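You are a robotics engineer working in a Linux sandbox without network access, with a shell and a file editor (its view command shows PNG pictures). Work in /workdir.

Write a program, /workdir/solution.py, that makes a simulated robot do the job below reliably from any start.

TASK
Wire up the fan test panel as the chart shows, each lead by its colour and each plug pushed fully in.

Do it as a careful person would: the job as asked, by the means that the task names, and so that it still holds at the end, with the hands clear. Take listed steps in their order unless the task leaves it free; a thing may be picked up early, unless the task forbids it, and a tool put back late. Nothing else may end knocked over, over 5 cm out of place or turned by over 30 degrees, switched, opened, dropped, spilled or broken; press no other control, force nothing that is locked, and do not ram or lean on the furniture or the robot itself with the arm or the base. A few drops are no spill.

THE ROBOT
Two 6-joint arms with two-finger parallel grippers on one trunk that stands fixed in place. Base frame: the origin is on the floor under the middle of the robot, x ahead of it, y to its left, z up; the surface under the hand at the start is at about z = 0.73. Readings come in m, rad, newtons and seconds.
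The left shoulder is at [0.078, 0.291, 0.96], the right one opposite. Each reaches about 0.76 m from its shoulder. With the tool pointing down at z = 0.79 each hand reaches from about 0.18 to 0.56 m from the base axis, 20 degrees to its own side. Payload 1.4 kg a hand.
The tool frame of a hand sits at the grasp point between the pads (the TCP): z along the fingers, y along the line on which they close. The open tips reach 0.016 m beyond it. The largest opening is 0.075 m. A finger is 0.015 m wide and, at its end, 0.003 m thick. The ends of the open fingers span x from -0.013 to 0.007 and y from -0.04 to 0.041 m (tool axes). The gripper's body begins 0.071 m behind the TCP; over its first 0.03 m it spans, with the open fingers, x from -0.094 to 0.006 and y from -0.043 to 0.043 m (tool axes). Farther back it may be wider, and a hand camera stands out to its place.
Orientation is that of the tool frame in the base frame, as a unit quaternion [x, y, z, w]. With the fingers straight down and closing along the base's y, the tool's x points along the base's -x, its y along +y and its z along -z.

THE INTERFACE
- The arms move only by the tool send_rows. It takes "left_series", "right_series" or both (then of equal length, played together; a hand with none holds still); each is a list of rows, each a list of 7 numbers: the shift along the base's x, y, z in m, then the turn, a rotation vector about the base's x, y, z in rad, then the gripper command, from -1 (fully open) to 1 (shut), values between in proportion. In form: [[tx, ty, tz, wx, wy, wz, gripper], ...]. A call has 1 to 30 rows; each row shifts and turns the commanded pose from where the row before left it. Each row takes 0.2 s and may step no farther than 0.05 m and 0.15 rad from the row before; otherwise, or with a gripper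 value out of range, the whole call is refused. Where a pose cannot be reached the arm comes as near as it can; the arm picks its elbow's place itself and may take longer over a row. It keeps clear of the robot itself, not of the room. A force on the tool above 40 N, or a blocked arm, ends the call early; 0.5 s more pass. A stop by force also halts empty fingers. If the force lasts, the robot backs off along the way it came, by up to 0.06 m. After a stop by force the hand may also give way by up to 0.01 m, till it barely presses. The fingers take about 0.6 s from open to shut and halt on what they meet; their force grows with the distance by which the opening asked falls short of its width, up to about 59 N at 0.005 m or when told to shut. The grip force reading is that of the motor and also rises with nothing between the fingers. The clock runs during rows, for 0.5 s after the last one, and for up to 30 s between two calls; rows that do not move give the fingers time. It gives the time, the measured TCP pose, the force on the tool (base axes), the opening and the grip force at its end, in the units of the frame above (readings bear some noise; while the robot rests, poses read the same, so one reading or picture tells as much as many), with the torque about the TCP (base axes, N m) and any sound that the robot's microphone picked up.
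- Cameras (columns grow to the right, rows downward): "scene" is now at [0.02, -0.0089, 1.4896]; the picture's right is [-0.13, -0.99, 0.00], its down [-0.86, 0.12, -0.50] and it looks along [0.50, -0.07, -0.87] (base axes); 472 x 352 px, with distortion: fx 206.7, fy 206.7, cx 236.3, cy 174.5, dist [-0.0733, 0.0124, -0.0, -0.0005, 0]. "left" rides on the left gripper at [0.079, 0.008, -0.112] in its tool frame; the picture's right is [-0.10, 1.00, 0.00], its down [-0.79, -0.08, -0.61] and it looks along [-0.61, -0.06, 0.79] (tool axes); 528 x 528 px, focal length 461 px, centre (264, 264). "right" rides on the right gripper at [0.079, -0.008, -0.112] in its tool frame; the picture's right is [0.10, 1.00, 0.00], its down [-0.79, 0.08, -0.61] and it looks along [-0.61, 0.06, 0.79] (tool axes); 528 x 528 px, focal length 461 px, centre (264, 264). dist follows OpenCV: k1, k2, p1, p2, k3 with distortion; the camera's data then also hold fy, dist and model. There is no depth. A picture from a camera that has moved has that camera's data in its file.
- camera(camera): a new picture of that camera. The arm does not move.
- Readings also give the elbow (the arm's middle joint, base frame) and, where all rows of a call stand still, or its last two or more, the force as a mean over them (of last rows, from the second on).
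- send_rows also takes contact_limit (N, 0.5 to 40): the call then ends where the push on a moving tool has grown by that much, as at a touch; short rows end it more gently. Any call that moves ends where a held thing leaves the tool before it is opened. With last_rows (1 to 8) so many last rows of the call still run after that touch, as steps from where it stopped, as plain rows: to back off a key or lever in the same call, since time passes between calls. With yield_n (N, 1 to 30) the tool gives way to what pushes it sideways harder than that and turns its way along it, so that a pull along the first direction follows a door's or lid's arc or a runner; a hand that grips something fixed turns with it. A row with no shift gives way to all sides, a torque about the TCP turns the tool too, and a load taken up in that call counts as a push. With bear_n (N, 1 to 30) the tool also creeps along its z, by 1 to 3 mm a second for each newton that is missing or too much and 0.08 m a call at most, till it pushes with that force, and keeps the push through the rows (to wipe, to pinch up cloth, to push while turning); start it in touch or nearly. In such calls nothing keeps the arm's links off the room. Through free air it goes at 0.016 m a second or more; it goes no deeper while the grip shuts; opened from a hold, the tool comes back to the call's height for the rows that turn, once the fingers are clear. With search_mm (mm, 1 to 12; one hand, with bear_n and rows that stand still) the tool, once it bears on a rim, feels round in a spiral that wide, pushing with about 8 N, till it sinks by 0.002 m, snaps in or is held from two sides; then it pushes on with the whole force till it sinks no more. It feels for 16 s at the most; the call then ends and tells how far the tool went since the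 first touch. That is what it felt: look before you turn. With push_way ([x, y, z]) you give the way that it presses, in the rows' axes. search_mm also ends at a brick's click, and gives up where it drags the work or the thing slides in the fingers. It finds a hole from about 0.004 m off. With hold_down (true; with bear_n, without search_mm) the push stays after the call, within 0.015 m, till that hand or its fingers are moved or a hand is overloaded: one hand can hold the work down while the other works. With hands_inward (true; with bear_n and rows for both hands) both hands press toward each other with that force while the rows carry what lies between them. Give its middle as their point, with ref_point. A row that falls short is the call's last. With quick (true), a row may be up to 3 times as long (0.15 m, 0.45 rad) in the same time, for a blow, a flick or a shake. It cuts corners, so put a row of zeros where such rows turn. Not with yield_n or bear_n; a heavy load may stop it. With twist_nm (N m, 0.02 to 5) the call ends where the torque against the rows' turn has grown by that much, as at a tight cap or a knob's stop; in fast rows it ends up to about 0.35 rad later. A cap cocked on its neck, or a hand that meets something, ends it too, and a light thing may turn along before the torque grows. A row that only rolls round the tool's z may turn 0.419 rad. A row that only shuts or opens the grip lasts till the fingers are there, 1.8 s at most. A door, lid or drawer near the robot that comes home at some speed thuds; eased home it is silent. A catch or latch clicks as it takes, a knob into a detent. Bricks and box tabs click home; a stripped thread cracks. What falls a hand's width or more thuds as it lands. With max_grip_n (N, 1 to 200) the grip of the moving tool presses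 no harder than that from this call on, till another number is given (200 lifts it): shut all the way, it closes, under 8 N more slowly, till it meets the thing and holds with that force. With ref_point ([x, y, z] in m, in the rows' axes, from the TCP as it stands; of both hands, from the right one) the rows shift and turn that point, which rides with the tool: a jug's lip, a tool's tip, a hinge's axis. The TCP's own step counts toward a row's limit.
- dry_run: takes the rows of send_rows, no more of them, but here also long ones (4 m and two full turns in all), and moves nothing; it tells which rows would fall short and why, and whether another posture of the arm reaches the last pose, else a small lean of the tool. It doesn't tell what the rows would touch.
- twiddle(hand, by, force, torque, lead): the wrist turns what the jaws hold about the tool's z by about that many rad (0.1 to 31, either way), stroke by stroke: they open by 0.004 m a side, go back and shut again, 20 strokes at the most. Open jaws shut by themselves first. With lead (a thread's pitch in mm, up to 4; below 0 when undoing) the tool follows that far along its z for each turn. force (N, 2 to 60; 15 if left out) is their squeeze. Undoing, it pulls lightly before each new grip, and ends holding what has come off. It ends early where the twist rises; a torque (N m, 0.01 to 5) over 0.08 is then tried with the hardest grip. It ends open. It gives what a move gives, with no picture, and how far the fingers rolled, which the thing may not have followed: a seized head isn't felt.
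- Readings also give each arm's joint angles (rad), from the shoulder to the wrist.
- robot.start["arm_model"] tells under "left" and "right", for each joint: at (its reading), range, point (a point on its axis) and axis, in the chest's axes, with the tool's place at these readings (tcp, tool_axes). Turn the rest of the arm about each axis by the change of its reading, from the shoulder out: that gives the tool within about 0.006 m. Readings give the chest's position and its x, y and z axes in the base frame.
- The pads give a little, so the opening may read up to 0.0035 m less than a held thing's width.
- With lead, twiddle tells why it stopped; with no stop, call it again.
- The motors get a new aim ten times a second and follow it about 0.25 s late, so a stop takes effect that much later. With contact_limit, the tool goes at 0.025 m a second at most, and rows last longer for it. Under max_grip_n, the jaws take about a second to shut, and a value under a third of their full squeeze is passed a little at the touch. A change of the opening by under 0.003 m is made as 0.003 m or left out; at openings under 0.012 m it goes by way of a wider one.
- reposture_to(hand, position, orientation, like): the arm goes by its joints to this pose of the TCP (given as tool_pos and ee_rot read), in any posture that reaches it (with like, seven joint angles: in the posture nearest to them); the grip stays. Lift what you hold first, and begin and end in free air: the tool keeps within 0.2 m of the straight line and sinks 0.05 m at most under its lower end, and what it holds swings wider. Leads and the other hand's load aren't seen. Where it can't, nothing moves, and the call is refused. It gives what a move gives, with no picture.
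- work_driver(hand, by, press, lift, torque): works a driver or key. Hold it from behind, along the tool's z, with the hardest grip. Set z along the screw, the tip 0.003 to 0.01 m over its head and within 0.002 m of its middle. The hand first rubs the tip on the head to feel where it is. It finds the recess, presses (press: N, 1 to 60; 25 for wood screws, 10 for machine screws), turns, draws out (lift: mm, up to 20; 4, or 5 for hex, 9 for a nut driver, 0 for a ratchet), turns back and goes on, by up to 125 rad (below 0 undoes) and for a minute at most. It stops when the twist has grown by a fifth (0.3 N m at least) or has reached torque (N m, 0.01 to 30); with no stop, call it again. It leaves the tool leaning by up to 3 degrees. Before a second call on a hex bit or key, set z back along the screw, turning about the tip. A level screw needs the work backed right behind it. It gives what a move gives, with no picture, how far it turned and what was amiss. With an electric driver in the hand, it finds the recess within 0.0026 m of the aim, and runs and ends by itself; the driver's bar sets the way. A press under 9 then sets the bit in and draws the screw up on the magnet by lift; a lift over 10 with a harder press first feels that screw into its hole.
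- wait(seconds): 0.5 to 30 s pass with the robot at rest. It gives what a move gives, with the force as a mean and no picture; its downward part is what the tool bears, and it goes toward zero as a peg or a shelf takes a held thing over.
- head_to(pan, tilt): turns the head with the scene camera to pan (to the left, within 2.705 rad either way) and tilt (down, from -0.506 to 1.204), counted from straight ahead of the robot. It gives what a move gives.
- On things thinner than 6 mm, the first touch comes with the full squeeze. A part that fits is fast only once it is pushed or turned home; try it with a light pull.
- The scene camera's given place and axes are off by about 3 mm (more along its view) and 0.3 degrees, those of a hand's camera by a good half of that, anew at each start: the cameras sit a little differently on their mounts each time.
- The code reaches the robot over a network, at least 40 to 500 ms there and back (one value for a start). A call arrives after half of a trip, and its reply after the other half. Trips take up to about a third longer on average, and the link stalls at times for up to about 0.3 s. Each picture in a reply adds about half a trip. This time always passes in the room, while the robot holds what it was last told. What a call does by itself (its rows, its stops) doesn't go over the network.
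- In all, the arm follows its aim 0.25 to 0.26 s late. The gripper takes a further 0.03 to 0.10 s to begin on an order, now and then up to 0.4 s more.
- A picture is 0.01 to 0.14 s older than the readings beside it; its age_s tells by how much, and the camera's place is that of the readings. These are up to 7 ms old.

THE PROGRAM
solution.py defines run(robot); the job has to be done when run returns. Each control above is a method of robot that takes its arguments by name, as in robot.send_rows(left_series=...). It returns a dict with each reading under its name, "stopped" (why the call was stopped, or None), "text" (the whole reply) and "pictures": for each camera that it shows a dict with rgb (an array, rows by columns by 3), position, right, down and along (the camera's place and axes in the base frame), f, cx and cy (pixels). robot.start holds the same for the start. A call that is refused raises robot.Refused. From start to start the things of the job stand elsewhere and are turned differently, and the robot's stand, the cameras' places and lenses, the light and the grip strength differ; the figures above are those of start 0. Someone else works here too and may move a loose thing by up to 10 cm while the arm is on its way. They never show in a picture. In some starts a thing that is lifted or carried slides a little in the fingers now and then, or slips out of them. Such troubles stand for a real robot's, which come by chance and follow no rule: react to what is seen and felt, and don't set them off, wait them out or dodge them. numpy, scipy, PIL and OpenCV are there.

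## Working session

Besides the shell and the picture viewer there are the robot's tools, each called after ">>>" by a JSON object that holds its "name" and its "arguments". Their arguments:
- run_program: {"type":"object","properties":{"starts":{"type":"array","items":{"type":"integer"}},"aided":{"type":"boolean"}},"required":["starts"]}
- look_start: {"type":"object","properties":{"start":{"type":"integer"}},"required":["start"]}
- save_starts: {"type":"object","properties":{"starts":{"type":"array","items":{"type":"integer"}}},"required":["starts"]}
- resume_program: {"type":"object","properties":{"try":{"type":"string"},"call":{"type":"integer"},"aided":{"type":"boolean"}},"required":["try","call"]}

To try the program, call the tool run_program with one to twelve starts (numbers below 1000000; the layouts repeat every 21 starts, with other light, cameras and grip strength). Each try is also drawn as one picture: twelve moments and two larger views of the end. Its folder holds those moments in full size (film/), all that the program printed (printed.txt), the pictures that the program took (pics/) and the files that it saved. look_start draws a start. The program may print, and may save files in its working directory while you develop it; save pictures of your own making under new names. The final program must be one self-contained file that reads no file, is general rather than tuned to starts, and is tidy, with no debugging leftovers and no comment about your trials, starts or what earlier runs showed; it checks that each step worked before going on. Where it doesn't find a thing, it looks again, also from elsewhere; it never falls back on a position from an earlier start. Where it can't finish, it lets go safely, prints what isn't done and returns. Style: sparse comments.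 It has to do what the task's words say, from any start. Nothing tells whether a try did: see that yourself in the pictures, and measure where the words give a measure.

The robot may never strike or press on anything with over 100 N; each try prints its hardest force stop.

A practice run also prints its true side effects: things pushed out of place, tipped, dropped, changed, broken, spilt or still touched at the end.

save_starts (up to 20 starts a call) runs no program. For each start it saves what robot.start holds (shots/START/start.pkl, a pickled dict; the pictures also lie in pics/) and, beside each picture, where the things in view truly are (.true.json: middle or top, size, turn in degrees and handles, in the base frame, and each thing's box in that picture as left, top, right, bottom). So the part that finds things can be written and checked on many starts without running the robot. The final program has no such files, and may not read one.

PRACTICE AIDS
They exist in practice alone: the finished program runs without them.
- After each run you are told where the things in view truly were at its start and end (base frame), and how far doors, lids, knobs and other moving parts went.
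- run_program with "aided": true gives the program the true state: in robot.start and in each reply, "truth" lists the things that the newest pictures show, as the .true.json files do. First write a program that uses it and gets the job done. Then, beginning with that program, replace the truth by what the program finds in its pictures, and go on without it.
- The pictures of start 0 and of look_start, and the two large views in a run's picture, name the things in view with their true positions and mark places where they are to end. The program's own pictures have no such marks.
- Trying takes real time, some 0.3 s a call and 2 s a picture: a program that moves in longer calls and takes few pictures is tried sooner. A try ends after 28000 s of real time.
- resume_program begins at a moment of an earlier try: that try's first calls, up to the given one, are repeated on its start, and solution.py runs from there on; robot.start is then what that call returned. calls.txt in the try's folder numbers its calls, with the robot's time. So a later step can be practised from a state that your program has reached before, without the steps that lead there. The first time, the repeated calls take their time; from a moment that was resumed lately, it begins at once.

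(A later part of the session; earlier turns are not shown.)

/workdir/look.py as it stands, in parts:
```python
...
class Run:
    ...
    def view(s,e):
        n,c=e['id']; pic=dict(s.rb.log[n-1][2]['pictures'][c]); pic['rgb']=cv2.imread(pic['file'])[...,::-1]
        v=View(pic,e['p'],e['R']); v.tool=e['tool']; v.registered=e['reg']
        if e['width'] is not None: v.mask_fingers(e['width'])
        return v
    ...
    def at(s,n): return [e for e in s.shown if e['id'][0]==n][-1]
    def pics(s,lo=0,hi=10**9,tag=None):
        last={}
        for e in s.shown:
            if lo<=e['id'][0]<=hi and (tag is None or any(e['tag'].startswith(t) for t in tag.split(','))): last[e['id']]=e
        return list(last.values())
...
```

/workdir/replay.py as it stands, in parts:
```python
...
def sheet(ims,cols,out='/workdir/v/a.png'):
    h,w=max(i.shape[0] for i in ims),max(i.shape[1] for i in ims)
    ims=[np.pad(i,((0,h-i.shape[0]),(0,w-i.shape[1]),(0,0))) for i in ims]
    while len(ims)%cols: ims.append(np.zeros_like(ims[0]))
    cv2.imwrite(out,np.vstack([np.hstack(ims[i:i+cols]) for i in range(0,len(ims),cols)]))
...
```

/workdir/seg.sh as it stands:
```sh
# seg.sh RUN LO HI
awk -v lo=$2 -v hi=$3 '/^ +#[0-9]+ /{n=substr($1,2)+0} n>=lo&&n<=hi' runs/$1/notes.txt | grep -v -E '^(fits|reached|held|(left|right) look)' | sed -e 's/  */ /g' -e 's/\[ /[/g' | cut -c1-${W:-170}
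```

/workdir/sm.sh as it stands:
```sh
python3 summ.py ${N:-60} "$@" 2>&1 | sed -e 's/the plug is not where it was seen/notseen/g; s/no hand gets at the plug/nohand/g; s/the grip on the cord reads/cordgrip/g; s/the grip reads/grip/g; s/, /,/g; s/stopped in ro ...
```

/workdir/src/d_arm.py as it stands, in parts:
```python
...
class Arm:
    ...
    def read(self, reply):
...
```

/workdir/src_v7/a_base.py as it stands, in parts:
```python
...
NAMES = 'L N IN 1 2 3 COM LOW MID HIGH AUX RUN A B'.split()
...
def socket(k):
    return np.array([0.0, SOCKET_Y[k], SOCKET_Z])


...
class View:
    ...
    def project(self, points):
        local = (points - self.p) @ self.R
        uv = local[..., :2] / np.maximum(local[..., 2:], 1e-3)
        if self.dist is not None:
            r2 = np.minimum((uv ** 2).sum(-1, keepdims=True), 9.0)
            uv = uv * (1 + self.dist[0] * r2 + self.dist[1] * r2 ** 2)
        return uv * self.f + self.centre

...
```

```bash
cd /workdir && N=900 sh sm.sh 029_start70 | cut -c1-3000; grep -n -E "MID|^gaps|PUSH AGAIN" runs/029_start70/notes.txt | cut -c1-200
```

```text
029_start70 black white green red yellow blue orange ::  #15 black[-76,-126] t s =>B|#40 black[-72,-54] t =>RUN|#66 white[-71,-104] t =>1|#93 white[-41,-175]C moveC[-90,-40] !the lead is caught|#112 white[-63,-187] !the lead is caught|#128 white[-84,-161]C moveC[-130,-40] !the lead is caught|#147 white[-101,-155] !stopped in front of the socket|#189 white[-57,-109] !notseen|#195 white[-54,-103]C moveC[-130,0] hoist[-100,15] t t t t t t !the pin did not find the socket|#289 white[-100,181]C moveC[-170,80]|#305 white[-198,119] t s =>1|#356 white[-117,-77]C moveC[-110,-20]|#375 white[-101,-69] t s =>LOW|#409 green[-97,63] t s =>HIGH|#430 green[-56,115] t s =>3|#452 red[-146,223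] t s =>IN|#478 red[-140,302] t =>L|#507 yellow[-91,410] t s =>2|#532 yellow[-96,338] t s s s s s =>MID|#565 blue[-100,-258]C moveC[-110,-140]|#584 blue[-105,-192] hoist[-100,125] t s =>COM|#624 blue[-140,-25]C moveC[-90,160]|#641 blue[-124,164] t s =>N|#666 orange[11,-394] t s s s =>AUX|#702 orange[-23,-452] t s =>A|#759 again MID 0.004 s s s s s s !the plug does not go home|#785 yellow[-90,-100]C moveC[-150,-120]|#802 yellow[-190,-161] t s s s s s s =>MID|#845 again MID 0.003 s s s s s s 30
1520:PLAN yellow [-95.78 337.65   7.02] 26.292 MID  try 0 cover 0.500
1575:test MID touched 3.377 tip [10.8  -1.31  0.09] False
1595:RESULT MID True
2119:gaps {'L': np.float64(-1.5), 'N': np.float64(-1.1), '1': np.float64(0.4)}
2124:gaps {'L': np.float64(-1.1), 'IN': np.float64(-1.2), '1': np.float64(0.3), '2': np.float64(0.3), 'COM': np.float64(-1.5)}
2129:gaps {'IN': np.float64(-1.7), '3': np.float64(-1.4), 'COM': np.float64(-1.2)}
2134:gaps {'3': np.float64(-1.2), 'LOW': np.float64(0.1), 'MID': np.float64(3.7), 'HIGH': np.float64(0.3)}
2141:gaps {'HIGH': np.float64(1.3), 'AUX': np.float64(0.5), 'RUN': np.float64(-1.2)}
2146:gaps {'AUX': np.float64(0.5), 'A': np.float64(0.2), 'B': np.float64(-1.0)}
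2147:PUSH AGAIN MID 0.004
2214:PLAN yellow [ -90.5  -100.32    6.37] -46.268 MID by cord try 0 cover 1.233
2240:MOVE yellow MID by cord [-150.  -120.     6.5]
2256:PLAN yellow [-190.11 -161.39    6.82] -66.029 MID  try 0 cover 0.154
2308:test MID touched -0.363 tip [ 6.27 -1.35  4.18] False
2335:RESULT MID True
2346:gaps {'L': np.float64(-1.3), 'N': np.float64(-1.2), '1': np.float64(0.4)}
2351:gaps {'L': np.float64(-0.9), 'IN': np.float64(-1.0), '1': np.float64(0.3), '2': np.float64(0.4), 'COM': np.float64(-1.3)}
2356:gaps {'IN': np.float64(-1.5), '2': np.float64(0.4), '3': np.float64(-1.1), 'COM': np.float64(-1.2)}
2361:gaps {'3': np.float64(-1.1), 'COM': np.float64(-0.6), 'LOW': np.float64(0.1), 'MID': np.float64(3.2), 'HIGH': np.float64(-0.8)}
2368:gaps {'HIGH': np.float64(0.1), 'AUX': np.float64(0.4), 'RUN': np.float64(-1.1)}
2373:gaps {'A': np.float64(0.1), 'B': np.float64(-1.0)}
2374:PUSH AGAIN MID 0.003
```

```bash
cd /workdir && W=150 sh seg.sh 029_start70 543 562 | grep -v '^ #' | cut -c1-150; echo ....; W=150 sh seg.sh 029_start70 757 782 | grep -v '^ #'| cut -c1-150; echo ....; W=150 sh seg.sh 029_start70 815 866 | grep -v '^ #' | grep -v '^gaps'| cut -c1-150
```

```text
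 left at [-81.87 -77.22 58.87] lag [1.52 12.01 -0.38 -21.39 1.26 0.37] F [-6. 3.5 1.4] w 11.600 
 left at [-51.97 -71.87 48.6 ] lag [1.33 12.03 0.58 -7.6 -1.63 -4.3 ] F [-5.6 3.2 2.2] w 11.600 
steer [-6.21 4.25 -4.37] error [-2.75 0.47]
 left at [-52.78 -73.51 47.23] lag [0.66 8.45 2.89 -7.49 -3.69 -0.28] F [-4.1 2.6 2.7] w 11.600 
steer [-6.98 0.65 -5.63] error [1. 1.29]
 left at [-52.34 -73.09 47.48] lag [1.86 8.42 3.96 -8.16 8.37 1.8 ] F [-4.2 2.8 0.8] w 11.600 
steer [-6.53 1.08 -5.34] error [0.47 1.27]
 left at [-43.83 -73.36 50.99] lag [7.83 7.75 8.06 20.82 1.52 1.69] F [-8.5 2.7 0.6] w 11.600 
touch [1. 1.14 -1.51]
slide 1.000 -1.506
 left at [-42.74 -75.26 52.71] lag [8.36 -13.82 18.15 15.21 1.3 1.79] F [2.6 -2.2 -3.7] w 11.600 
slide 3.377 1.507
 left at [-34.97 -76.18 53.26] lag [3.67 -9.22 20.5 -1.8 4.18 3.06] F [3.2 -2.2 -1.4] w 11.600 
test MID touched 3.377 tip [10.8 -1.31 0.09] False
 left at [-34.33 -76.96 53.88] lag [3.47 -6.54 20.77 -17.76 13.42 0.97] F [4.7 -3.8 -0.1] w 11.600 
seat 23 tip [11.27 -2.31 0.08] 
 left at [-34.01 -76.64 53.27] lag [2.17 -11.5 26.85 -23.3 9.26 3.05] F [2.4 -1.2 -0.9] w 11.600 
seat 21 tip [11.57 -1.94 -0.6 ] 
TROUBLE stopped in row 7 (left hand): the force on the tool passed its limit at 40 N (the readings are from after the stop); the commanded pose is now
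 left at [-34.04 -75.6 53.75] lag [-2.58 0.97 -1.48 2.11 1.81 0.04] F [3.2 -1.6 0.6] w 11.600 
seat 27 tip [11.46 -1.08 -0.45] 
 left at [-34.3 -75.87 53.8 ] lag [4.39 1.57 -6.48 15.48 13.63 -1.1 ] F [-0.5 0.5 -1.5] w 11.600 
seat 22 tip [11.47 -1.17 0.66] 
TROUBLE stopped in row 8 (left hand): the force on the tool passed its limit at 40 N (the readings are from after the stop); the commanded pose is now
 left at [-33.86 -75.06 52.71] lag [-2.85 0.76 -1.65 2.04 -0.42 0.1 ] F [2.7 -1.5 0. ] w 11.600 snap
seat 31 tip [11.77 -0.61 -0.99] snap
RESULT MID True
 left at [-33.62 -75.17 51.97] lag [4.69 -7.97 10.3 -1.2 9.49 0.9 ] F [-4.1 2.1 0.4] w 11.600 
 left at [-32.81 -76.42 52.97] lag [-0.88 0.7 -0.98 6.03 1.51 0.2 ] F [0.7 -0.7 -0.3] w 23.500 
 left at [-55.09 -75.15 93.77] lag [0.05 -20.33 -12.71 10.39 3.23 1.33] F [-3.4 3.1 -1.9] w 23.800 
 left at [-285.5 309.97 292.57] lag [-12.21 16.54 -13.44 2.34 -11.99 -19.79] F [-3.7 -3.6 -4.3] w 23.800 
....
gaps {'HIGH': np.float64(1.3), 'AUX': np.float64(0.5), 'RUN': np.float64(-1.2)}
 right at [-99.96 -287.2 160.75] lag [-3.16 -12.33 -14.89 12.17 -14.12 -11.1 ] F [-1.3 -0.2 0.1] w 75.100 
gaps {'AUX': np.float64(0.5), 'A': np.float64(0.2), 'B': np.float64(-1.0)}
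PUSH AGAIN MID 0.004
 right at [-287.14 -612.92 283.45] lag [2.32 12.89 -34.36 18.55 -8.95 1.62] F [-2.8 2.2 -5.1] w 75.100 
 left at [-59.8 -77.98 96.06] lag [-1.31 18.08 -15.59 -10.05 13.42 0.1 ] F [-4.6 4.1 0.1] w 23.800 
 left at [-38.14 -74.45 50.15] lag [-6.85 15.24 -13.5 -3.3 -7.46 -11.75] F [-5.6 2.8 0.6] w 23.800 
 left at [-35.99 -76.24 51.85] lag [-3.38 -12.14 -4.77 -5.62 -2.94 -7.21] F [5.3 -3.3 -2.2] w 23.800 
 left at [-35.87 -76.47 51.7 ] lag [-2.81 -13.09 -3.55 -5.76 -1.21 -5.14] F [-1.1 0. -0.5] w 11.900 
 left at [-34.83 -76.25 52.1 ] lag [1.45 -2.64 11.82 -8.15 5.88 0.1 ] F [0.8 -0.7 0.4] w 11.600 
seat 23 tip [11.74 -1.4 1.58] 
 left at [-34.35 -75.94 51.13] lag [3.1 -7.01 20.12 -15.63 4.78 2.16] F [-1. -0.7 1.1] w 11.600 
seat 21 tip [12.18 -1.08 0.44] 
TROUBLE stopped in row 7 (left hand): the force on the tool passed its limit at 40 N (the readings are from after the stop); the commanded pose is now
 left at [-34.61 -75.52 51.37] lag [-1.64 -0.23 -0.37 -0.22 1.88 0.04] F [-2.2 0.6 0.6] w 11.600 
seat 27 tip [11.94 -0.83 0.76] 
 left at [-35.27 -75.82 52. ] lag [3.67 1.02 4.96 -2.27 11.74 0.14] F [-6. 3.6 0.2] w 11.600 
seat 22 tip [11.29 -1.05 1.46] 
TROUBLE stopped in row 7 (left hand): the force on the tool passed its limit at 40 N (the readings are from after the stop); the commanded pose is now
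 left at [-34.23 -75.53 51.7 ] lag [-1.7 0.9 -2.74 3.47 1.87 0.07] F [0.9 -0.7 1.1] w 11.600 
seat 31 tip [12.26 -0.94 0.79] 
TROUBLE stopped in row 8 (left hand): the force on the tool passed its limit at 40 N (the readings are from after the stop); the commanded pose is now
 left at [-34.2 -74.44 52.11] lag [-3.77 -0.86 -2.11 3.63 -1.85 2. ] F [0.6 -0.5 0.1] w 11.600 
seat 34 tip [12.41 -0. 1.84] 
 left at [-39.58 -76.73 51.71] lag [2.69 11.88 -16.2 10.86 24.17 -1.25] F [-0.7 3.7 2.8] w 11.600 
pull 6 tip [6.95 -2.36 1.03]
 left at [-94.16 -68.8 25.75] lag [-28.04 -7.98 -27.22 -177.78 60.05 1.91] F [3.1 -1.4 -1.1] w 11.600 pop
pull 10 tip [-50.39 4.5 -34.2 ]
 left at [-81.96 -79.37 56.6 ] lag [7.59 -15.72 12.49 -12.02 7.56 7.89] F [5.5 -3.7 -2.6] w 11.600 
SETBACK the plug does not go home
 left at [-119.88 -77.29 20.22] lag [3.46 13.4 6.99 -3.99 6.38 9.16] F [-0.6 -0.3 1.6] w 11.600 
 left at [-119.69 -75.13 19.93] lag [1.63 0.77 -0.21 -3.27 -6.61 1.94] F [-0.1 -1.2 -0.2] w 23.800 
 left at [-139.68 -76.23 93.34] lag [5.94 -15.1 -12.37 13.49 6.28 7.74] F [-0.2 1.5 -3.5] w 23.800 
 left at [-283.95 315.36 294.72] lag [-1.6 13.33 -20.55 11.51 -11.33 -6.7 ] F [-3. -3.2 -4. ] w 23.800 
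....
touch [-2.88 1.44 -3.06]
slide -2.882 -3.056
 left at [-49.77 -74.03 47.37] lag [3.07 -15.02 -13.03 29.64 -15.93 -4.08] F [-5.1 0.9 -4.3] w 11.600 
slide -2.498 -2.433
 left at [-49.74 -73.75 48.28] lag [3.38 -17.62 -9.94 23.17 -16.02 -2.02] F [-2.8 -0.5 -3.5] w 11.600 
slide -2.478 -1.611
 left at [-47.69 -75.22 51.36] lag [3.67 -16.88 -7.98 27.46 -14.21 -3.99] F [-7.4 3.1 -4.2] w 11.600 
slide -0.363 1.869
 left at [-40.88 -75.62 55.04] lag [-1.75 11.07 -5.82 4.52 0.29 -0.9 ] F [-1.9 0.1 0.7] w 11.600 
test MID touched -0.363 tip [6.27 -1.35 4.18] False
 left at [-38.03 -75.84 52.24] lag [0.74 5.1 -1.92 -1.4 12.14 -2.94] F [2.2 -2.5 1.8] w 11.600 
seat 23 tip [9.01 -1.72 0.79] 
 left at [-38.09 -76. 51.52] lag [0.83 -1.78 12.99 -19.79 11.97 -2.87] F [2.9 -2. 0.8] w 11.600 
seat 21 tip [8.86 -1.84 -0.37] 
TROUBLE stopped in row 7 (left hand): the force on the tool passed its limit at 40 N (the readings are from after the stop); the commanded pose is now
 left at [-38.1 -75.32 51.65] lag [-2.45 0.33 -0.72 0.88 0.19 -0.12] F [0.9 -1. 0.4] w 11.600 
seat 27 tip [8.85 -1.22 -0.23] 
TROUBLE stopped in row 17 (left hand): the arm was blocked; the commanded pose is now the measured one []
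 left at [-38.96 -75.5 52.63] lag [-0.45 0.09 -2.66 4.02 2.21 1.87] F [1.5 -1.8 -0.5] w 11.600 
seat 22 tip [7.78 -1.66 -0.17] 
TROUBLE stopped in row 8 (left hand): the force on the tool passed its limit at 40 N (the readings are from after the stop); the commanded pose is now
 left at [-37.75 -75.09 51.65] lag [-2.34 0.78 -1.94 1.81 0.06 0. ] F [-1.1 -0.2 2. ] w 11.600 
seat 31 tip [8.99 -1.13 -1.16] 
TROUBLE stopped in row 8 (left hand): the force on the tool passed its limit at 40 N (the readings are from after the stop); the commanded pose is now
 left at [-37.43 -75.38 52.12] lag [-2.79 -0.47 -2.25 1.94 2.62 0.09] F [-1.9 1.6 -1.4] w 11.600 snap
seat 34 tip [9.5 -1.52 0.15] snap
RESULT MID True
 left at [-36. -74.9 51.67] lag [7.53 -0.55 9.38 -8.74 22.04 -2.89] F [0.4 0.1 0.3] w 11.600 
 left at [-36.25 -75.35 51.62] lag [1.55 0.09 -0.12 -0.12 4.13 -0.02] F [1.3 -0.5 0.3] w 23.800 
 left at [-57.79 -73.2 95.73] lag [4.51 -13.93 -12.19 1.41 7.22 4.68] F [1.3 -0.5 -2.7] w 23.800 
 left at [-100.27 285.74 163.36] lag [0.15 7.52 0.44 0.37 2.59 -7.53] F [-10.2 -4.3 -1.4] w 75.100 
 left at [-99.5 173.92 164.84] lag [4.74 -13.67 6.08 -3.55 12.5 11.87] F [6. 1.8 0.6] w 75.100 
 left at [-101.51 53.53 162.96] lag [1.3 14.29 -14.73 9.88 6.65 6.74] F [-6.3 1. -0.6] w 75.100 
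 left at [-103.55 -55.68 161.93] lag [1.7 26.1 -37.91 21.52 6.4 10.85] F [-5.4 3.3 -1.4] w 75.100 
 left at [-281.79 313.81 292.78] lag [-10.54 13.73 -10.54 6.06 -11.71 -14.77] F [-3.5 -3.3 -3.7] w 75.100 
 right at [-143.24 -176.78 158.66] lag [-0.11 21.39 -41.54 23.47 -5.99 5.5 ] F [-2.2 -2.3 -0.8] w 75.100 
 right at [-103.96 -286.55 160.87] lag [-8.29 1.96 -41.73 21.75 -14.69 -10.41] F [4. 2.8 0.4] w 75.100 
PUSH AGAIN MID 0.003
 right at [-289.34 -611.78 280.33] lag [0.02 14.91 -48.58 32.44 -15.75 -5.45] F [0. 1. -2.5] w 75.100 
 left at [-57.87 -77.69 97.85] lag [-1.51 20.97 -15.73 -5.79 7.75 4.68] F [-1.1 2.1 -0.6] w 24.300 
 left at [-40.79 -73.55 48.68] lag [-7.38 17.48 -20.96 -7.14 -3.79 -8.68] F [-1.7 -1.1 -0.2] w 24.300 
 left at [-37.4 -75.07 50. ] lag [-2.72 -2.42 -19.58 0.87 0.37 -6.09] F [-2.3 0.3 -1. ] w 24.300 
 left at [-38.3 -74.94 49.55] lag [-5.23 0.37 -18.49 11.24 -1.57 -4.24] F [-4.8 3. -1.3] w 24.300 
 left at [-38.46 -75.6 49.76] lag [-4.31 0.93 -18.37 11.16 3.09 -4.15] F [-2. 0.7 -0.1] w 11.900 
 left at [-38.32 -76.28 49.39] lag [1.97 2.61 -4.17 10.2 9.84 -1.44] F [4.5 -2.6 -0.1] w 11.900 
seat 23 tip [11.01 -1.53 1.53] 
 left at [-37.73 -76.29 48.85] lag [3.67 1.21 1.31 6.71 9.68 -0.45] F [3.9 -2.7 0.2] w 11.900 
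seat 21 tip [11.58 -1.55 0.91] 
TROUBLE stopped in row 7 (left hand): the force on the tool passed its limit at 40 N (the readings are from after the stop); the commanded pose is now
 left at [-37.87 -75.57 48.99] lag [-1.86 0.92 -1.72 0.5 0.4 -0.14] F [2.1 -2.8 0.8] w 11.900 
seat 27 tip [11.39 -0.87 0.6 ] 
 left at [-38.26 -76.24 51.16] lag [3.35 7.65 -4.12 6.23 12.73 -5.42] F [-4.8 4.1 0.7] w 11.900 
seat 22 tip [11.06 -1.37 3.26] 
TROUBLE stopped in row 6 (left hand): the force on the tool passed its limit at 40 N (the readings are from after the stop); the commanded pose is now
 left at [-37.22 -75.74 48.67] lag [-2.31 0.99 -3.76 3.71 2.15 -0.01] F [-1.9 0.7 0.7] w 11.900 
seat 31 tip [12.02 -0.93 0.18] 
TROUBLE stopped in row 8 (left hand): the force on the tool passed its limit at 40 N (the readings are from after the stop); the commanded pose is now
 left at [-37.79 -75.52 50.77] lag [-2.52 -0.38 -1.57 2.41 1.58 0.06] F [0.1 -0.7 -0.3] w 11.900 
seat 34 tip [11.54 -0.77 2.98] 
 left at [-36.89 -75.85 50.77] lag [2.39 5.02 1.07 6.4 4.07 -3.52] F [3. -2.5 0.9] w 11.900 
 left at [-37.65 -75.51 49.47] lag [-0.19 0.52 -6.87 7.48 -0.1 -0.02] F [2.1 -1.4 -1.5] w 24.000 
 left at [-57.5 -74.72 93.33] lag [2.59 -17.84 -14.27 13.02 3.57 4.93] F [-0.5 0.8 -3. ] w 24.000 
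 left at [-284.86 312.64 289.99] lag [-8.24 9.63 -16.27 11.49 -12.53 -6.66] F [-3.8 -3.4 -4.5] w 24.000 
```

```bash
cd /workdir && cat g82.py | head -20; python3 look.py 029_start70 540 866 held,inspect,end 2>&1 | tail -1; python3 - <<'E'
import sys
sys.argv=['x']
from look import *
r=Run('029_start70')
print([(e['id'][0],e['tag']) for e in r.pics(540,560)]+[(e['id'][0],e['tag']) for e in r.pics(745,866)])
E
```

```text
from look import *
ims=[]
for spec in sys.argv[1:]:
    n,lo,hi,*tags=spec.split(':'); r=Run(n if '_' in n else '024_start'+n); es=r.pics(int(lo),int(hi),tags[0] if tags else 'lying,cord,scene,drawn')
    own=[cv2.resize(r.draw(e),(480,362),interpolation=cv2.INTER_AREA) for e in es[:16]]; ims+=own+[np.zeros_like(own[0])]*(-len(own)%4)
sheet(ims[:20],4); print(len(ims))
39
[(545, 'held'), (549, 'held'), (748, 'inspect'), (750, 'inspect'), (752, 'inspect'), (754, 'inspect'), (757, 'inspect'), (759, 'inspect'), (762, ''), (778, 'held'), (783, 'scene'), (785, 'cord'), (787, 'spot'), (789, 'hover cord'), (795, 'drawn'), (802, 'lying yellow'), (804, 'hover'), (808, 'held'), (812, 'held'), (815, 'held'), (834, 'inspect'), (836, 'inspect'), (838, 'inspect'), (840, 'inspect'), (843, 'inspect'), (845, 'inspect'), (848, ''), (866, 'end')]
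```

```bash
cd /workdir && cat > g103.py <<'E'
from look import *
r=Run(sys.argv[1]); k=NAMES.index(sys.argv[2]); ims=[]
for n in map(int,sys.argv[3:]):
    e=r.at(n); v=r.view(e); u=(527-v.project(socket(k)-0.01*X)).astype(int); u=np.clip(u,80,447)
    im=np.ascontiguousarray(cv2.imread(r.rb.log[n-1][2]['pictures'][e['id'][1]]['file'])[::-1,::-1])[u[1]-80:u[1]+80,u[0]-80:u[0]+80]
    im=cv2.resize(im,None,fx=3.5,fy=3.5,interpolation=cv2.INTER_CUBIC); cv2.putText(im,'#%d %s'%(n,e['tag']),(3,16),0,0.6,(0,255,255),1); ims.append(im)
sheet(ims,3)
E
python3 g103.py 029_start70 MID 549 754 757 762 778 815 840 843 848
```

```text
(no output)
```

View /workdir/v/a.png

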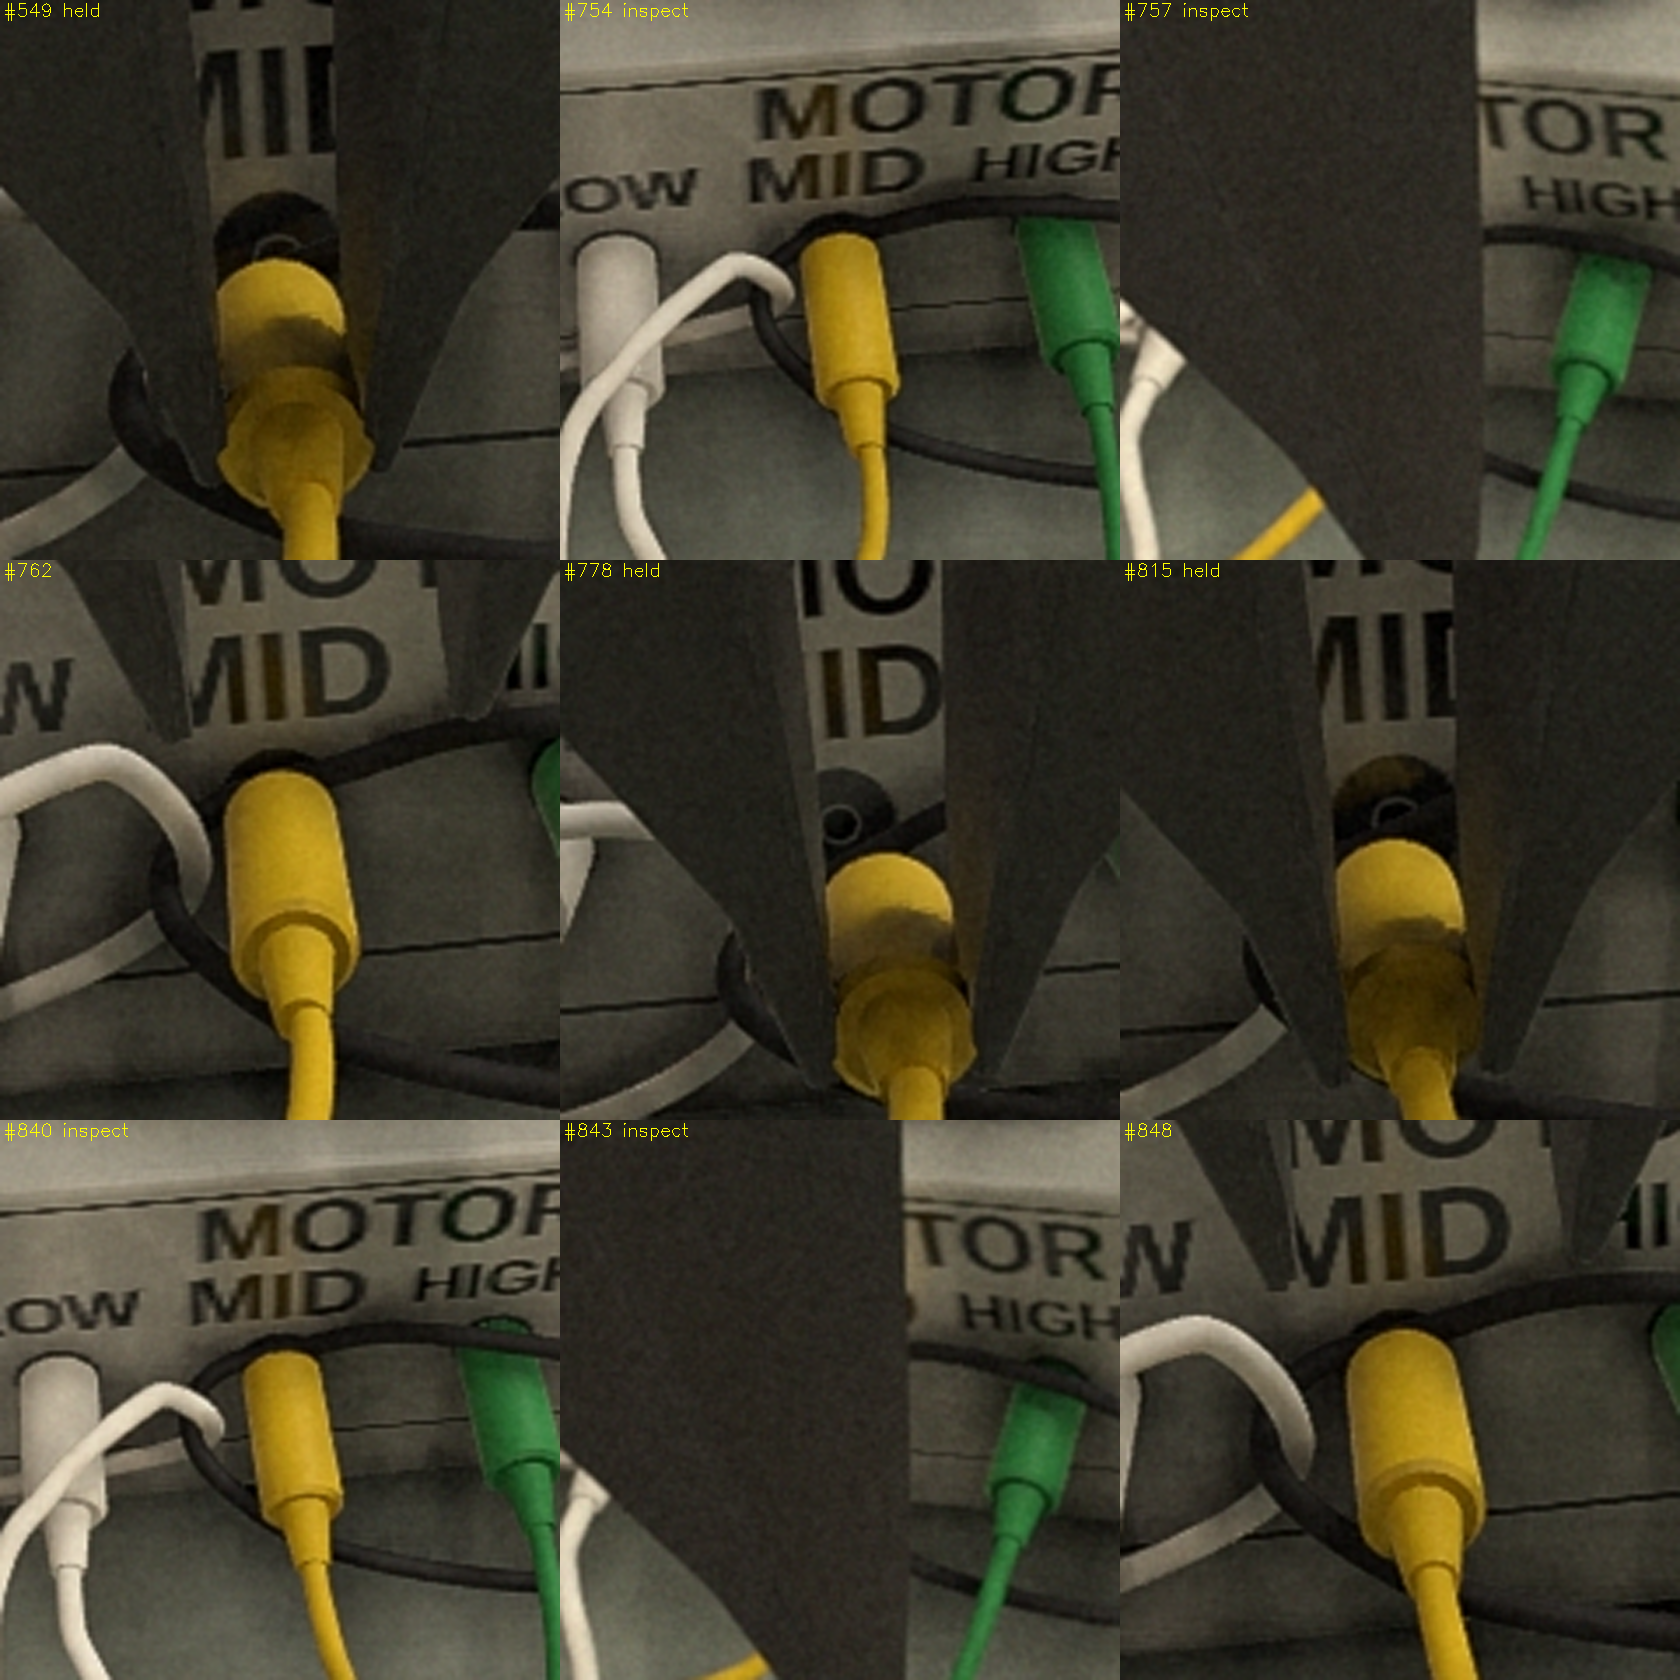

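```bash
cd /workdir && for s in 42 43 44 53 54 55 56 58 59 60 82; do N=900 sh sm.sh 029_start$s | sed -E 's/#[0-9]+ [a-z]+\[[-0-9,]+\] t( s)? =>[A-Z0-9]+\|?/./g' | cut -c1-900; done
```

```text
029_start42 black white green red yellow blue orange ::  .#40 black[-75,27] t s s =>RUN|#65 white[-116,-85] !a pose is out of reach|#74 white[-118,-83]C moveC[-110,40]|.#120 white[-65,-181] t s s =>LOW|.#181 green[-24,189] !grip 0.0 mm|#191 green[-24,189]C moveC[-110,180]|....#298 yellow[-36,329] !the cord is not where it was seen|#306 yellow[-36,329]C moveC[-70,20]|.#358 blue[-164,-238] hoist[-100,5] !the lead is caught|#377 blue[-164,-210] hoist[-100,265] t s =>N|... 22
029_start43 black white green red yellow blue orange ::  ...#85 white[-61,-191]C moveC[-70,-100]|#101 white[-63,-110] t s s s =>LOW|#127 green[-37,210] t t s =>3|#160 green[-36,148]C moveC[-70,20] !the lead is caught|#182 green[-26,150]C moveC[-70,20]|#199 green[-66,55]C moveC[-70,20]|#217 green[-58,32] !grip 4.6 mm|#229 green[-41,20]C moveC[-90,0]|#245 green[-48,33] !stopped in row 3 (right hand): the held thing le hoist[-100,175] t s s s s s =>3(no snap) !the plug did not go in|#302 green[-125,85]C moveC[-110,160]|#320 green[-118,108]C moveC[-70,40]|#339 green[-102,63]C moveC[-110,180]|#357 green[-116,192] !the plug sits badly in the fingers|#373 green[-100,68]C moveC[-90,20]|#393 green[-97,18]C moveC[-90,160]|.....#550 yellow[-120,328] t s s s =>2|#588 blue[-97,-253] hoist[-100,105] t s =>COM|#627 blue[-168,-54] !the lead is caught|... 30
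029_start44 black white green red yellow blue orange ::  ....#136 green[-103,-199] !the lead is caught|#150 green[-93,-192] !the plug has left the fingers|#164 green[-74,-176] !notseen|#177 green[-140,143]C moveC[-110,80]|#193 green[-110,89] hoist[-100,35] t s =>3|#237 green[-123,-185] t s s s s =>HIGH(no snap) !the plug did not go in|#267 green[-82,-120]C moveC[-110,-60]|#283 green[-102,-61] t t s =>HIGH|....#446 blue[-100,-258] hoist[-100,-115] t s =>COM|#483 blue[-102,-198]C moveC[-130,80]|..#556 orange[-175,-392] t t s s s s s s =>A(no snap)|#604 again A 0.002 s 23
029_start53 black red white green yellow blue orange ::  .....#150 white[-98,-162]C moveC[-150,-140]|.....#306 blue[-136,-282] hoist[-100,-35] t s =>COM|... 16
029_start54 black white green yellow red blue orange ::  .......#207 yellow[-56,229]C moveC[-70,20]|#225 yellow[-123,-1] t t s =>MID|..#313 blue[-144,-180] hoist[-100,-135] t t =>COM|#368 blue[-84,-26]C moveC[-170,120]|#385 blue[-96,113]C moveC[-150,200]|#402 blue[-172,253] !stopped in row 5 (left hand): the held thing lef|..#462 orange[-13,-451] t s s s =>A 19
029_start55 black white green yellow red blue orange ::  .#38 black[-71,45]C moveC[-70,-60]|..#113 white[-86,-182]C moveC[-70,-100]|#130 white[-96,-135] t t s =>LOW|.#205 green[-52,176] !the plug sits badly in the fingers|#227 green[-59,104]C moveC[-90,40]|.#263 yellow[-55,376] t s s s =>2|...#376 blue[-81,-230]C moveC[-170,-20] !the lead is caught|#395 blue[-134,-232]C moveC[-130,-40]|#416 blue[-130,-55] hoist[-100,265] t s s s =>N|#459 blue[-96,178]C moveC[-150,120]|.#499 orange[-116,-376] t t s =>AUX|#539 orange[-76,-441] t s s s s =>A 22
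029_start56 black white green yellow red blue orange ::  ..#61 white[-129,-95] t s s s =>1|..#158 green[-111,182] t s s =>3|..#262 red[-57,242] t s s s =>IN|.#321 blue[-55,-293] hoist[-100,-115] move[-70,-140]|#349 blue[-72,-134] t t s =>COM|#408 blue[-61,-227]C moveC[-130,0]|#427 blue[-159,-75] !the lead is caught|#444 blue[-147,-68]C moveC[-110,160]|#462 blue[-100,161] t s s s =>N|.#522 orange[-142,-311]C moveC[-150,-240]|. 20
029_start58 black white green red yellow blue orange ::  #15 black[-80,33] t t s =>RUN|#64 black[-84,-41] slid t s =>B|........#308 blue[-154,-265] hoist[-100,25] t s =>COM|#341 blue[-107,-14]C moveC[-130,140]|#359 blue[-170,42]C moveC[-150,240]|.#403 orange[-72,-339] slid t !a pose is out of reach|#430 orange[-90,-149]C moveC[-110,-200]|#447 orange[-108,-197] t s s =>AUX|. 19
029_start59 black white green yellow red blue orange ::  .....#152 green[-46,-182]C moveC[-130,-100] !the lead is caught|#171 green[-71,-232] !the plug sits badly in the fingers|#184 green[-98,-209] !stopped in row 5 (right hand): the held thing le|#196 green[-91,-184]C moveC[-70,-80]|...#308 red[-105,218] t s s s =>IN|.#355 blue[-104,-257] hoist[-100,-135] t s =>COM|#400 blue[-106,-3]C moveC[-170,200]|... 20
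029_start60 black white green red yellow blue orange ::  #15 black[-110,-9] t t s =>B|...#132 green[-56,149] !the lead is caught|#146 green[-86,153] hoist[-100,-95] t s =>HIGH|...#265 yellow[-44,451] t s s =>2|.#327 blue[-149,-292] hoist[-100,-75] t s =>COM|#365 blue[-50,-51]C moveC[-90,120] !the lead is caught|#385 blue[-58,-49]C moveC[-90,120]|#405 blue[-168,40]C slid move[-170,80]|..#496 orange[-60,-271] !the plug sits badly in the fingers|#507 orange[-105,-269] t t =>A 20
029_start82 black white green red yellow blue orange ::  #17 black[-84,-38] !notseen|....#136 green[-120,74] t t t t t t !the pin did not find the socket|......#391 blue[-37,-226]C moveC[-130,-40]|#410 blue[-162,-4]C !cordgrip 0.0 mm|#422 blue[-172,0]C moveC[-150,140]|#440 blue[-164,146] hoist[-100,265] t s =>N|#477 blue[-61,88]C !cordgrip 12.1 mm|#489 blue[-71,111]C moveC[-150,100]|..#556 orange[-137,-421] t s s s =>A 22
```

```bash
cd /workdir && python3 g82.py 029_start70:0:420:lying,scene,drawn
```

```text
16
```

View /workdir/v/a.png

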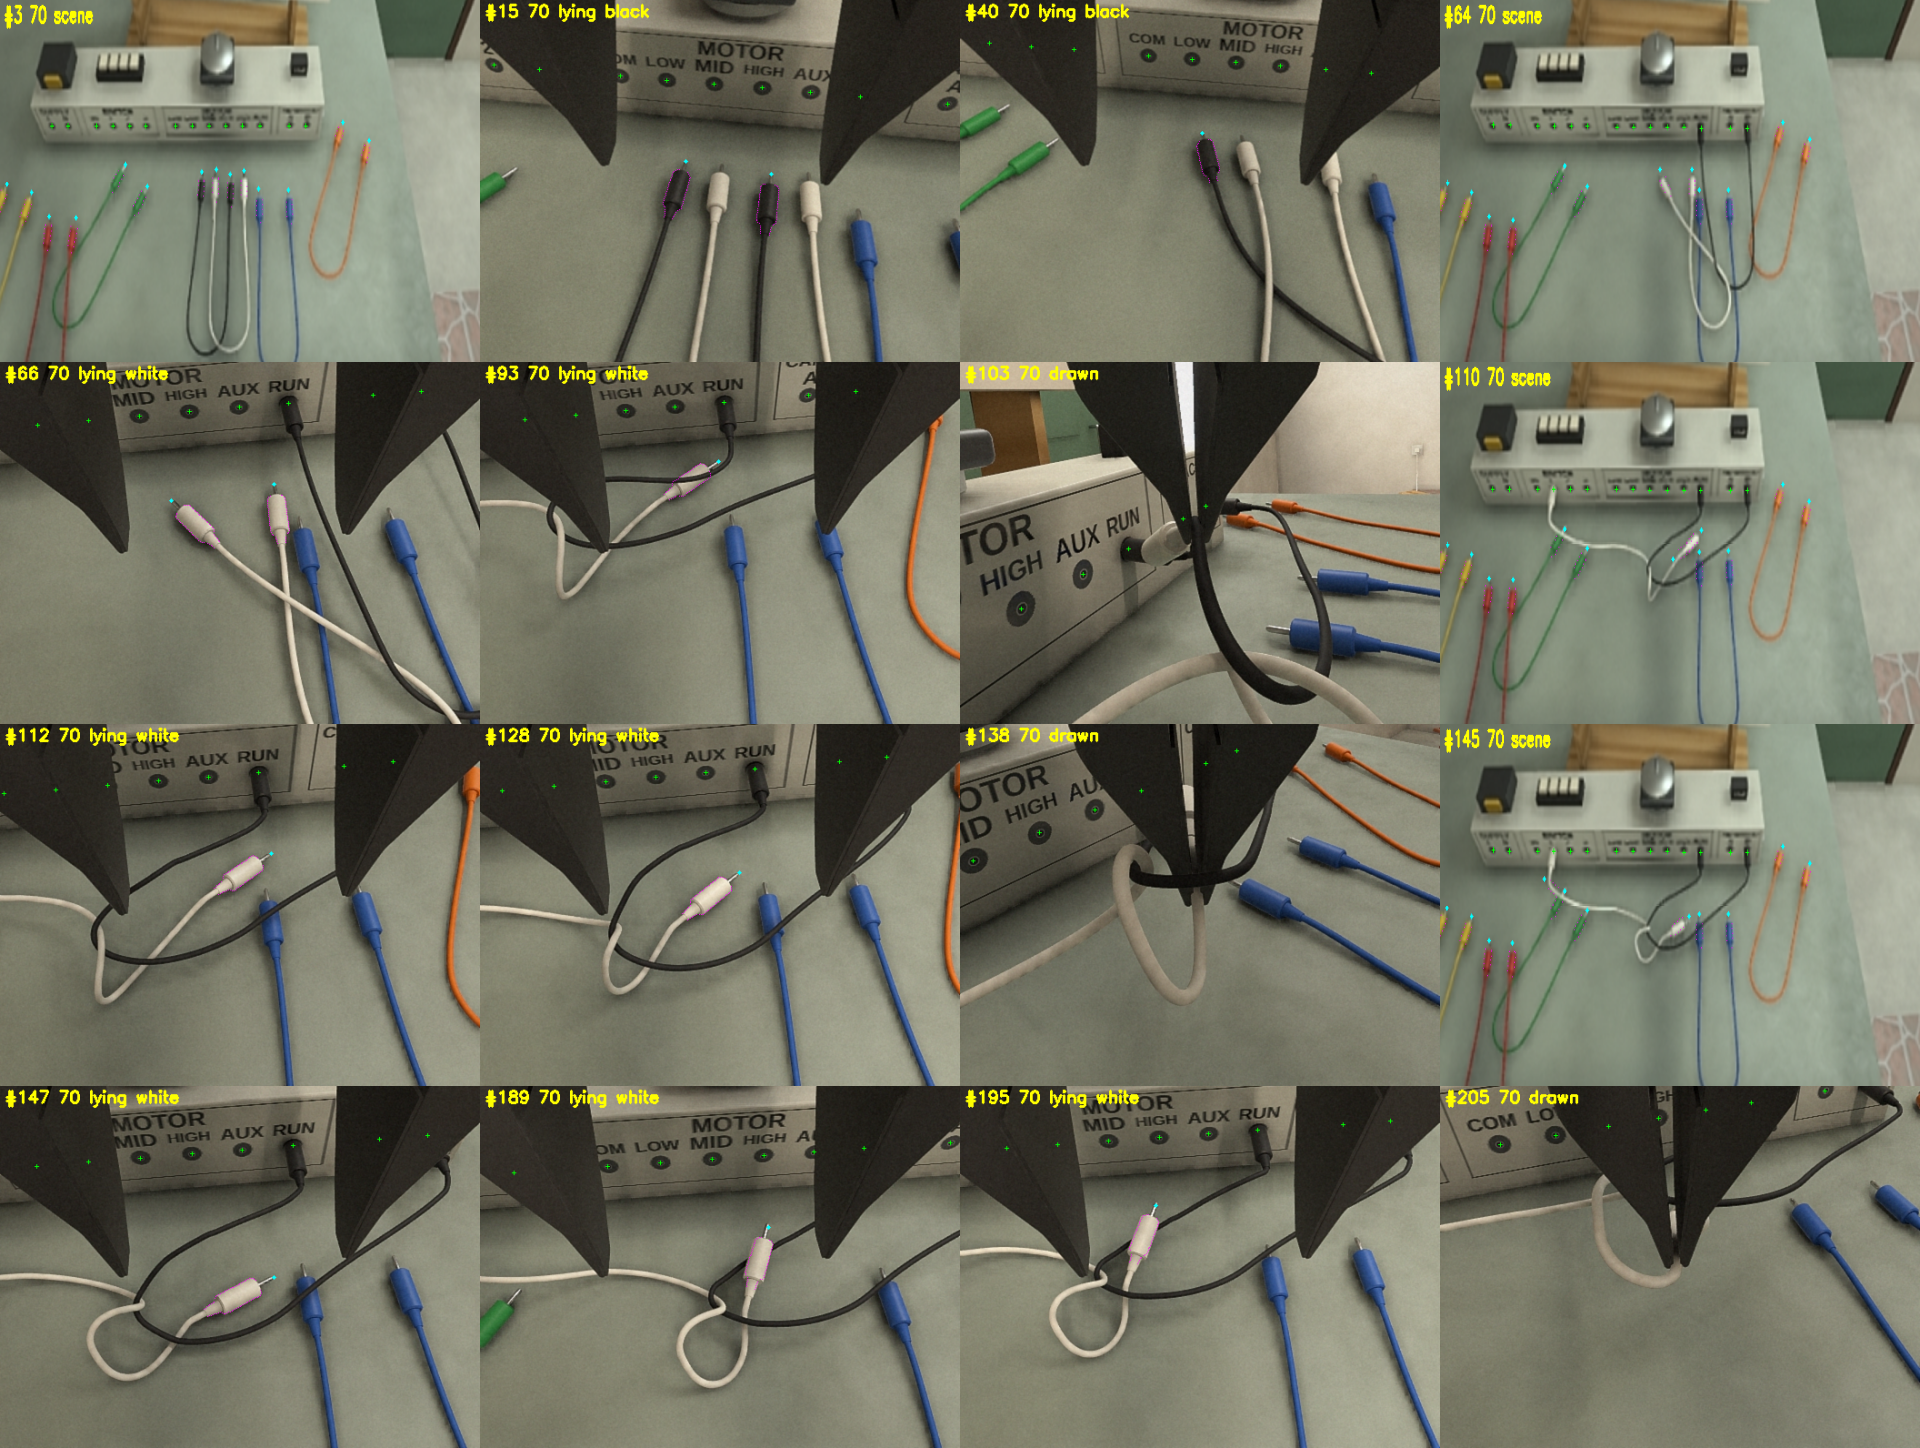

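```bash
cd /workdir && ls runs/029_start70 | head -20; python3 - <<'E'
import glob,re
seen={}
for d in sorted(glob.glob('runs/02[459]_*'),reverse=True):
    s=int(d.split('start')[1])
    if s%21 in seen: continue
    L=open(d+'/notes.txt').read().split('\n')
    out={}
    for l in L[:40]:
        w=l.split()
        if w and w[0] in('yellow','red','green','black','white','blue','orange') and w[0] not in out:
            ps=[[float(x) for x in m.split()] for m in re.findall(r'\[([^\]]*)\]',l)][:2]
            out[w[0]]=sorted([(round(p[1]),round(p[0])) for p in ps],reverse=True)
    seen[s%21]=out
for k in sorted(seen):
    o=seen[k]
    seq=sorted([(y,c) for c in o for y,x in o[c]],reverse=True)
    print('%2d'%k,''.join({'yellow':'Y','red':'R','green':'G','black':'K','white':'W','blue':'B','orange':'O'}[c] for y,c in seq),' '.join(c[:3]+':'+','.join('%d/%d'%p for p in o[c]) for c in('green','black','white','blue','orange')))
E
```

```text
calls.txt
film
film.png
log.pkl
notes.txt
pics
printed.txt
shown.pkl
solution.py
 0 YYRRGGKKWWBBOO gre:170/-58,122/-84 bla:38/-76,-28/-68 whi:-96/-130,-166/-138 blu:-216/-174,-278/-140 ora:-340/-172,-398/-136
 1 YYRRGGKWKWBBOO gre:212/-54,144/-50 bla:-52/-114,-120/-108 whi:-88/-84,-160/-86 blu:-204/-68,-262/-102 ora:-358/-64,-424/-46
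 2 YYRRGGKKWWBBOO gre:134/-150,68/-162 bla:68/-70,4/-92 whi:-36/-66,-106/-64 blu:-208/-144,-268/-112 ora:-316/-200,-382/-186
 3 YYRRGGKKWWBOBO gre:140/-106,72/-116 bla:18/-56,-48/-68 whi:-110/-130,-174/-110 blu:-228/-170,-282/-136 ora:-260/-58,-328/-64
 4 YYORRGGKKWWBBO gre:142/-74,76/-90 bla:12/-78,-52/-104 whi:-100/-114,-162/-94 blu:-226/-90,-282/-130 ora:330/-194,-340/-136
 5 YYGRGRKKWWBBOO gre:224/-76,156/-76 bla:70/-82,2/-88 whi:-70/-116,-132/-86 blu:-224/-134,-296/-128 ora:-334/-156,-402/-162
 6 YYRRGGKKWWBBOO gre:186/-72,122/-48 bla:30/-66,-38/-110 whi:-76/-78,-140/-76 blu:-196/-118,-250/-158 ora:-342/-112,-406/-134
 7 YYRRGGKWKWBBOO gre:140/-68,82/-104 bla:-58/-84,-126/-88 whi:-92/-80,-158/-82 blu:-192/-112,-260/-114 ora:-392/6,-452/-26
 8 YYRRGKGKWWBBOO gre:62/-172,-4/-188 bla:58/-80,-6/-58 whi:-94/-68,-162/-58 blu:-212/-166,-272/-134 ora:-380/-22,-444/-2
 9 YYRRGGKKWWBBOO gre:140/-114,86/-142 bla:16/-94,-50/-114 whi:-106/-50,-174/-70 blu:-220/-58,-288/-60 ora:-402/4,-464/-18
10 YYRRGGKWKWBBOO gre:134/-82,66/-78 bla:-52/-114,-120/-76 whi:-88/-114,-158/-116 blu:-190/-90,-260/-96 ora:-392/42,-460/52
11 YYRRKGKGWWBBOO gre:80/-176,14/-156 bla:90/-76,24/-58 whi:-68/-132,-136/-120 blu:-214/-138,-282/-150 ora:-298/-68,-364/-48
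12 YRYRGKGKWBWBOO gre:124/-146,58/-156 bla:60/-78,-6/-62 whi:-86/-102,-150/-80 blu:-144/-162,-196/-142 ora:-396/-64,-450/-26
13 YYRRGGKKWWBBOO gre:152/-84,86/-72 bla:20/-98,-38/-96 whi:-110/-86,-178/-94 blu:-230/-94,-298/-94 ora:-380/-124,-436/-84
14 YYRRGGKKWWBBOO gre:170/-130,102/-130 bla:16/-134,-40/-96 whi:-100/-138,-166/-134 blu:-228/-52,-292/-70 ora:-314/-166,-374/-164
15 YYRRGGKKWWBBOO gre:164/-82,100/-60 bla:40/-132,-22/-138 whi:-86/-54,-152/-70 blu:-184/-144,-250/-132 ora:-342/-126,-400/-92
16 YYRRGGKKWWBBOO gre:156/-116,88/-108 bla:34/-94,-34/-104 whi:-106/-96,-168/-114 blu:-218/-122,-282/-144 ora:-334/-86,-396/-114
17 YYRRGGKKWWBBOO gre:148/-132,82/-146 bla:32/-98,-32/-124 whi:-96/-94,-160/-74 blu:-222/-92,-286/-96 ora:-334/-188,-402/-184
18 YYRGRGKKWWBBOO gre:218/-58,150/-70 bla:60/-98,-4/-124 whi:-86/-98,-164/-116 blu:-218/-170,-280/-150 ora:-300/-54,-360/-84
19 YYRRGGKKWWBBOO gre:144/-116,78/-134 bla:12/-126,-56/-122 whi:-94/-140,-160/-124 blu:-226/-48,-294/-46 ora:-342/-142,-410/-142
20 YYRRGGKKWWBBOO gre:148/-130,90/-94 bla:12/-106,-48/-106 whi:-92/-106,-160/-94 blu:-206/-60,-270/-84 ora:-348/-84,-414/-100
```

```bash
cd /workdir && cat ends.py; python3 ends.py $(cd runs; ls -d 029_*)
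```

```text
import sys,glob,cv2,os
from replay import sheet
ims=[]
for d in sys.argv[1:]:
    f=sorted(glob.glob(f'runs/{d}/pics/*_scene.png'),key=lambda f:int(os.path.basename(f).split('_')[0]))[-1]
    im=cv2.resize(cv2.imread(f)[135:285,70:400],None,fx=2.5,fy=2.5,interpolation=cv2.INTER_CUBIC); cv2.putText(im,d,(5,18),0,.6,(0,255,255),2); ims.append(im)
sheet(ims,2)
```

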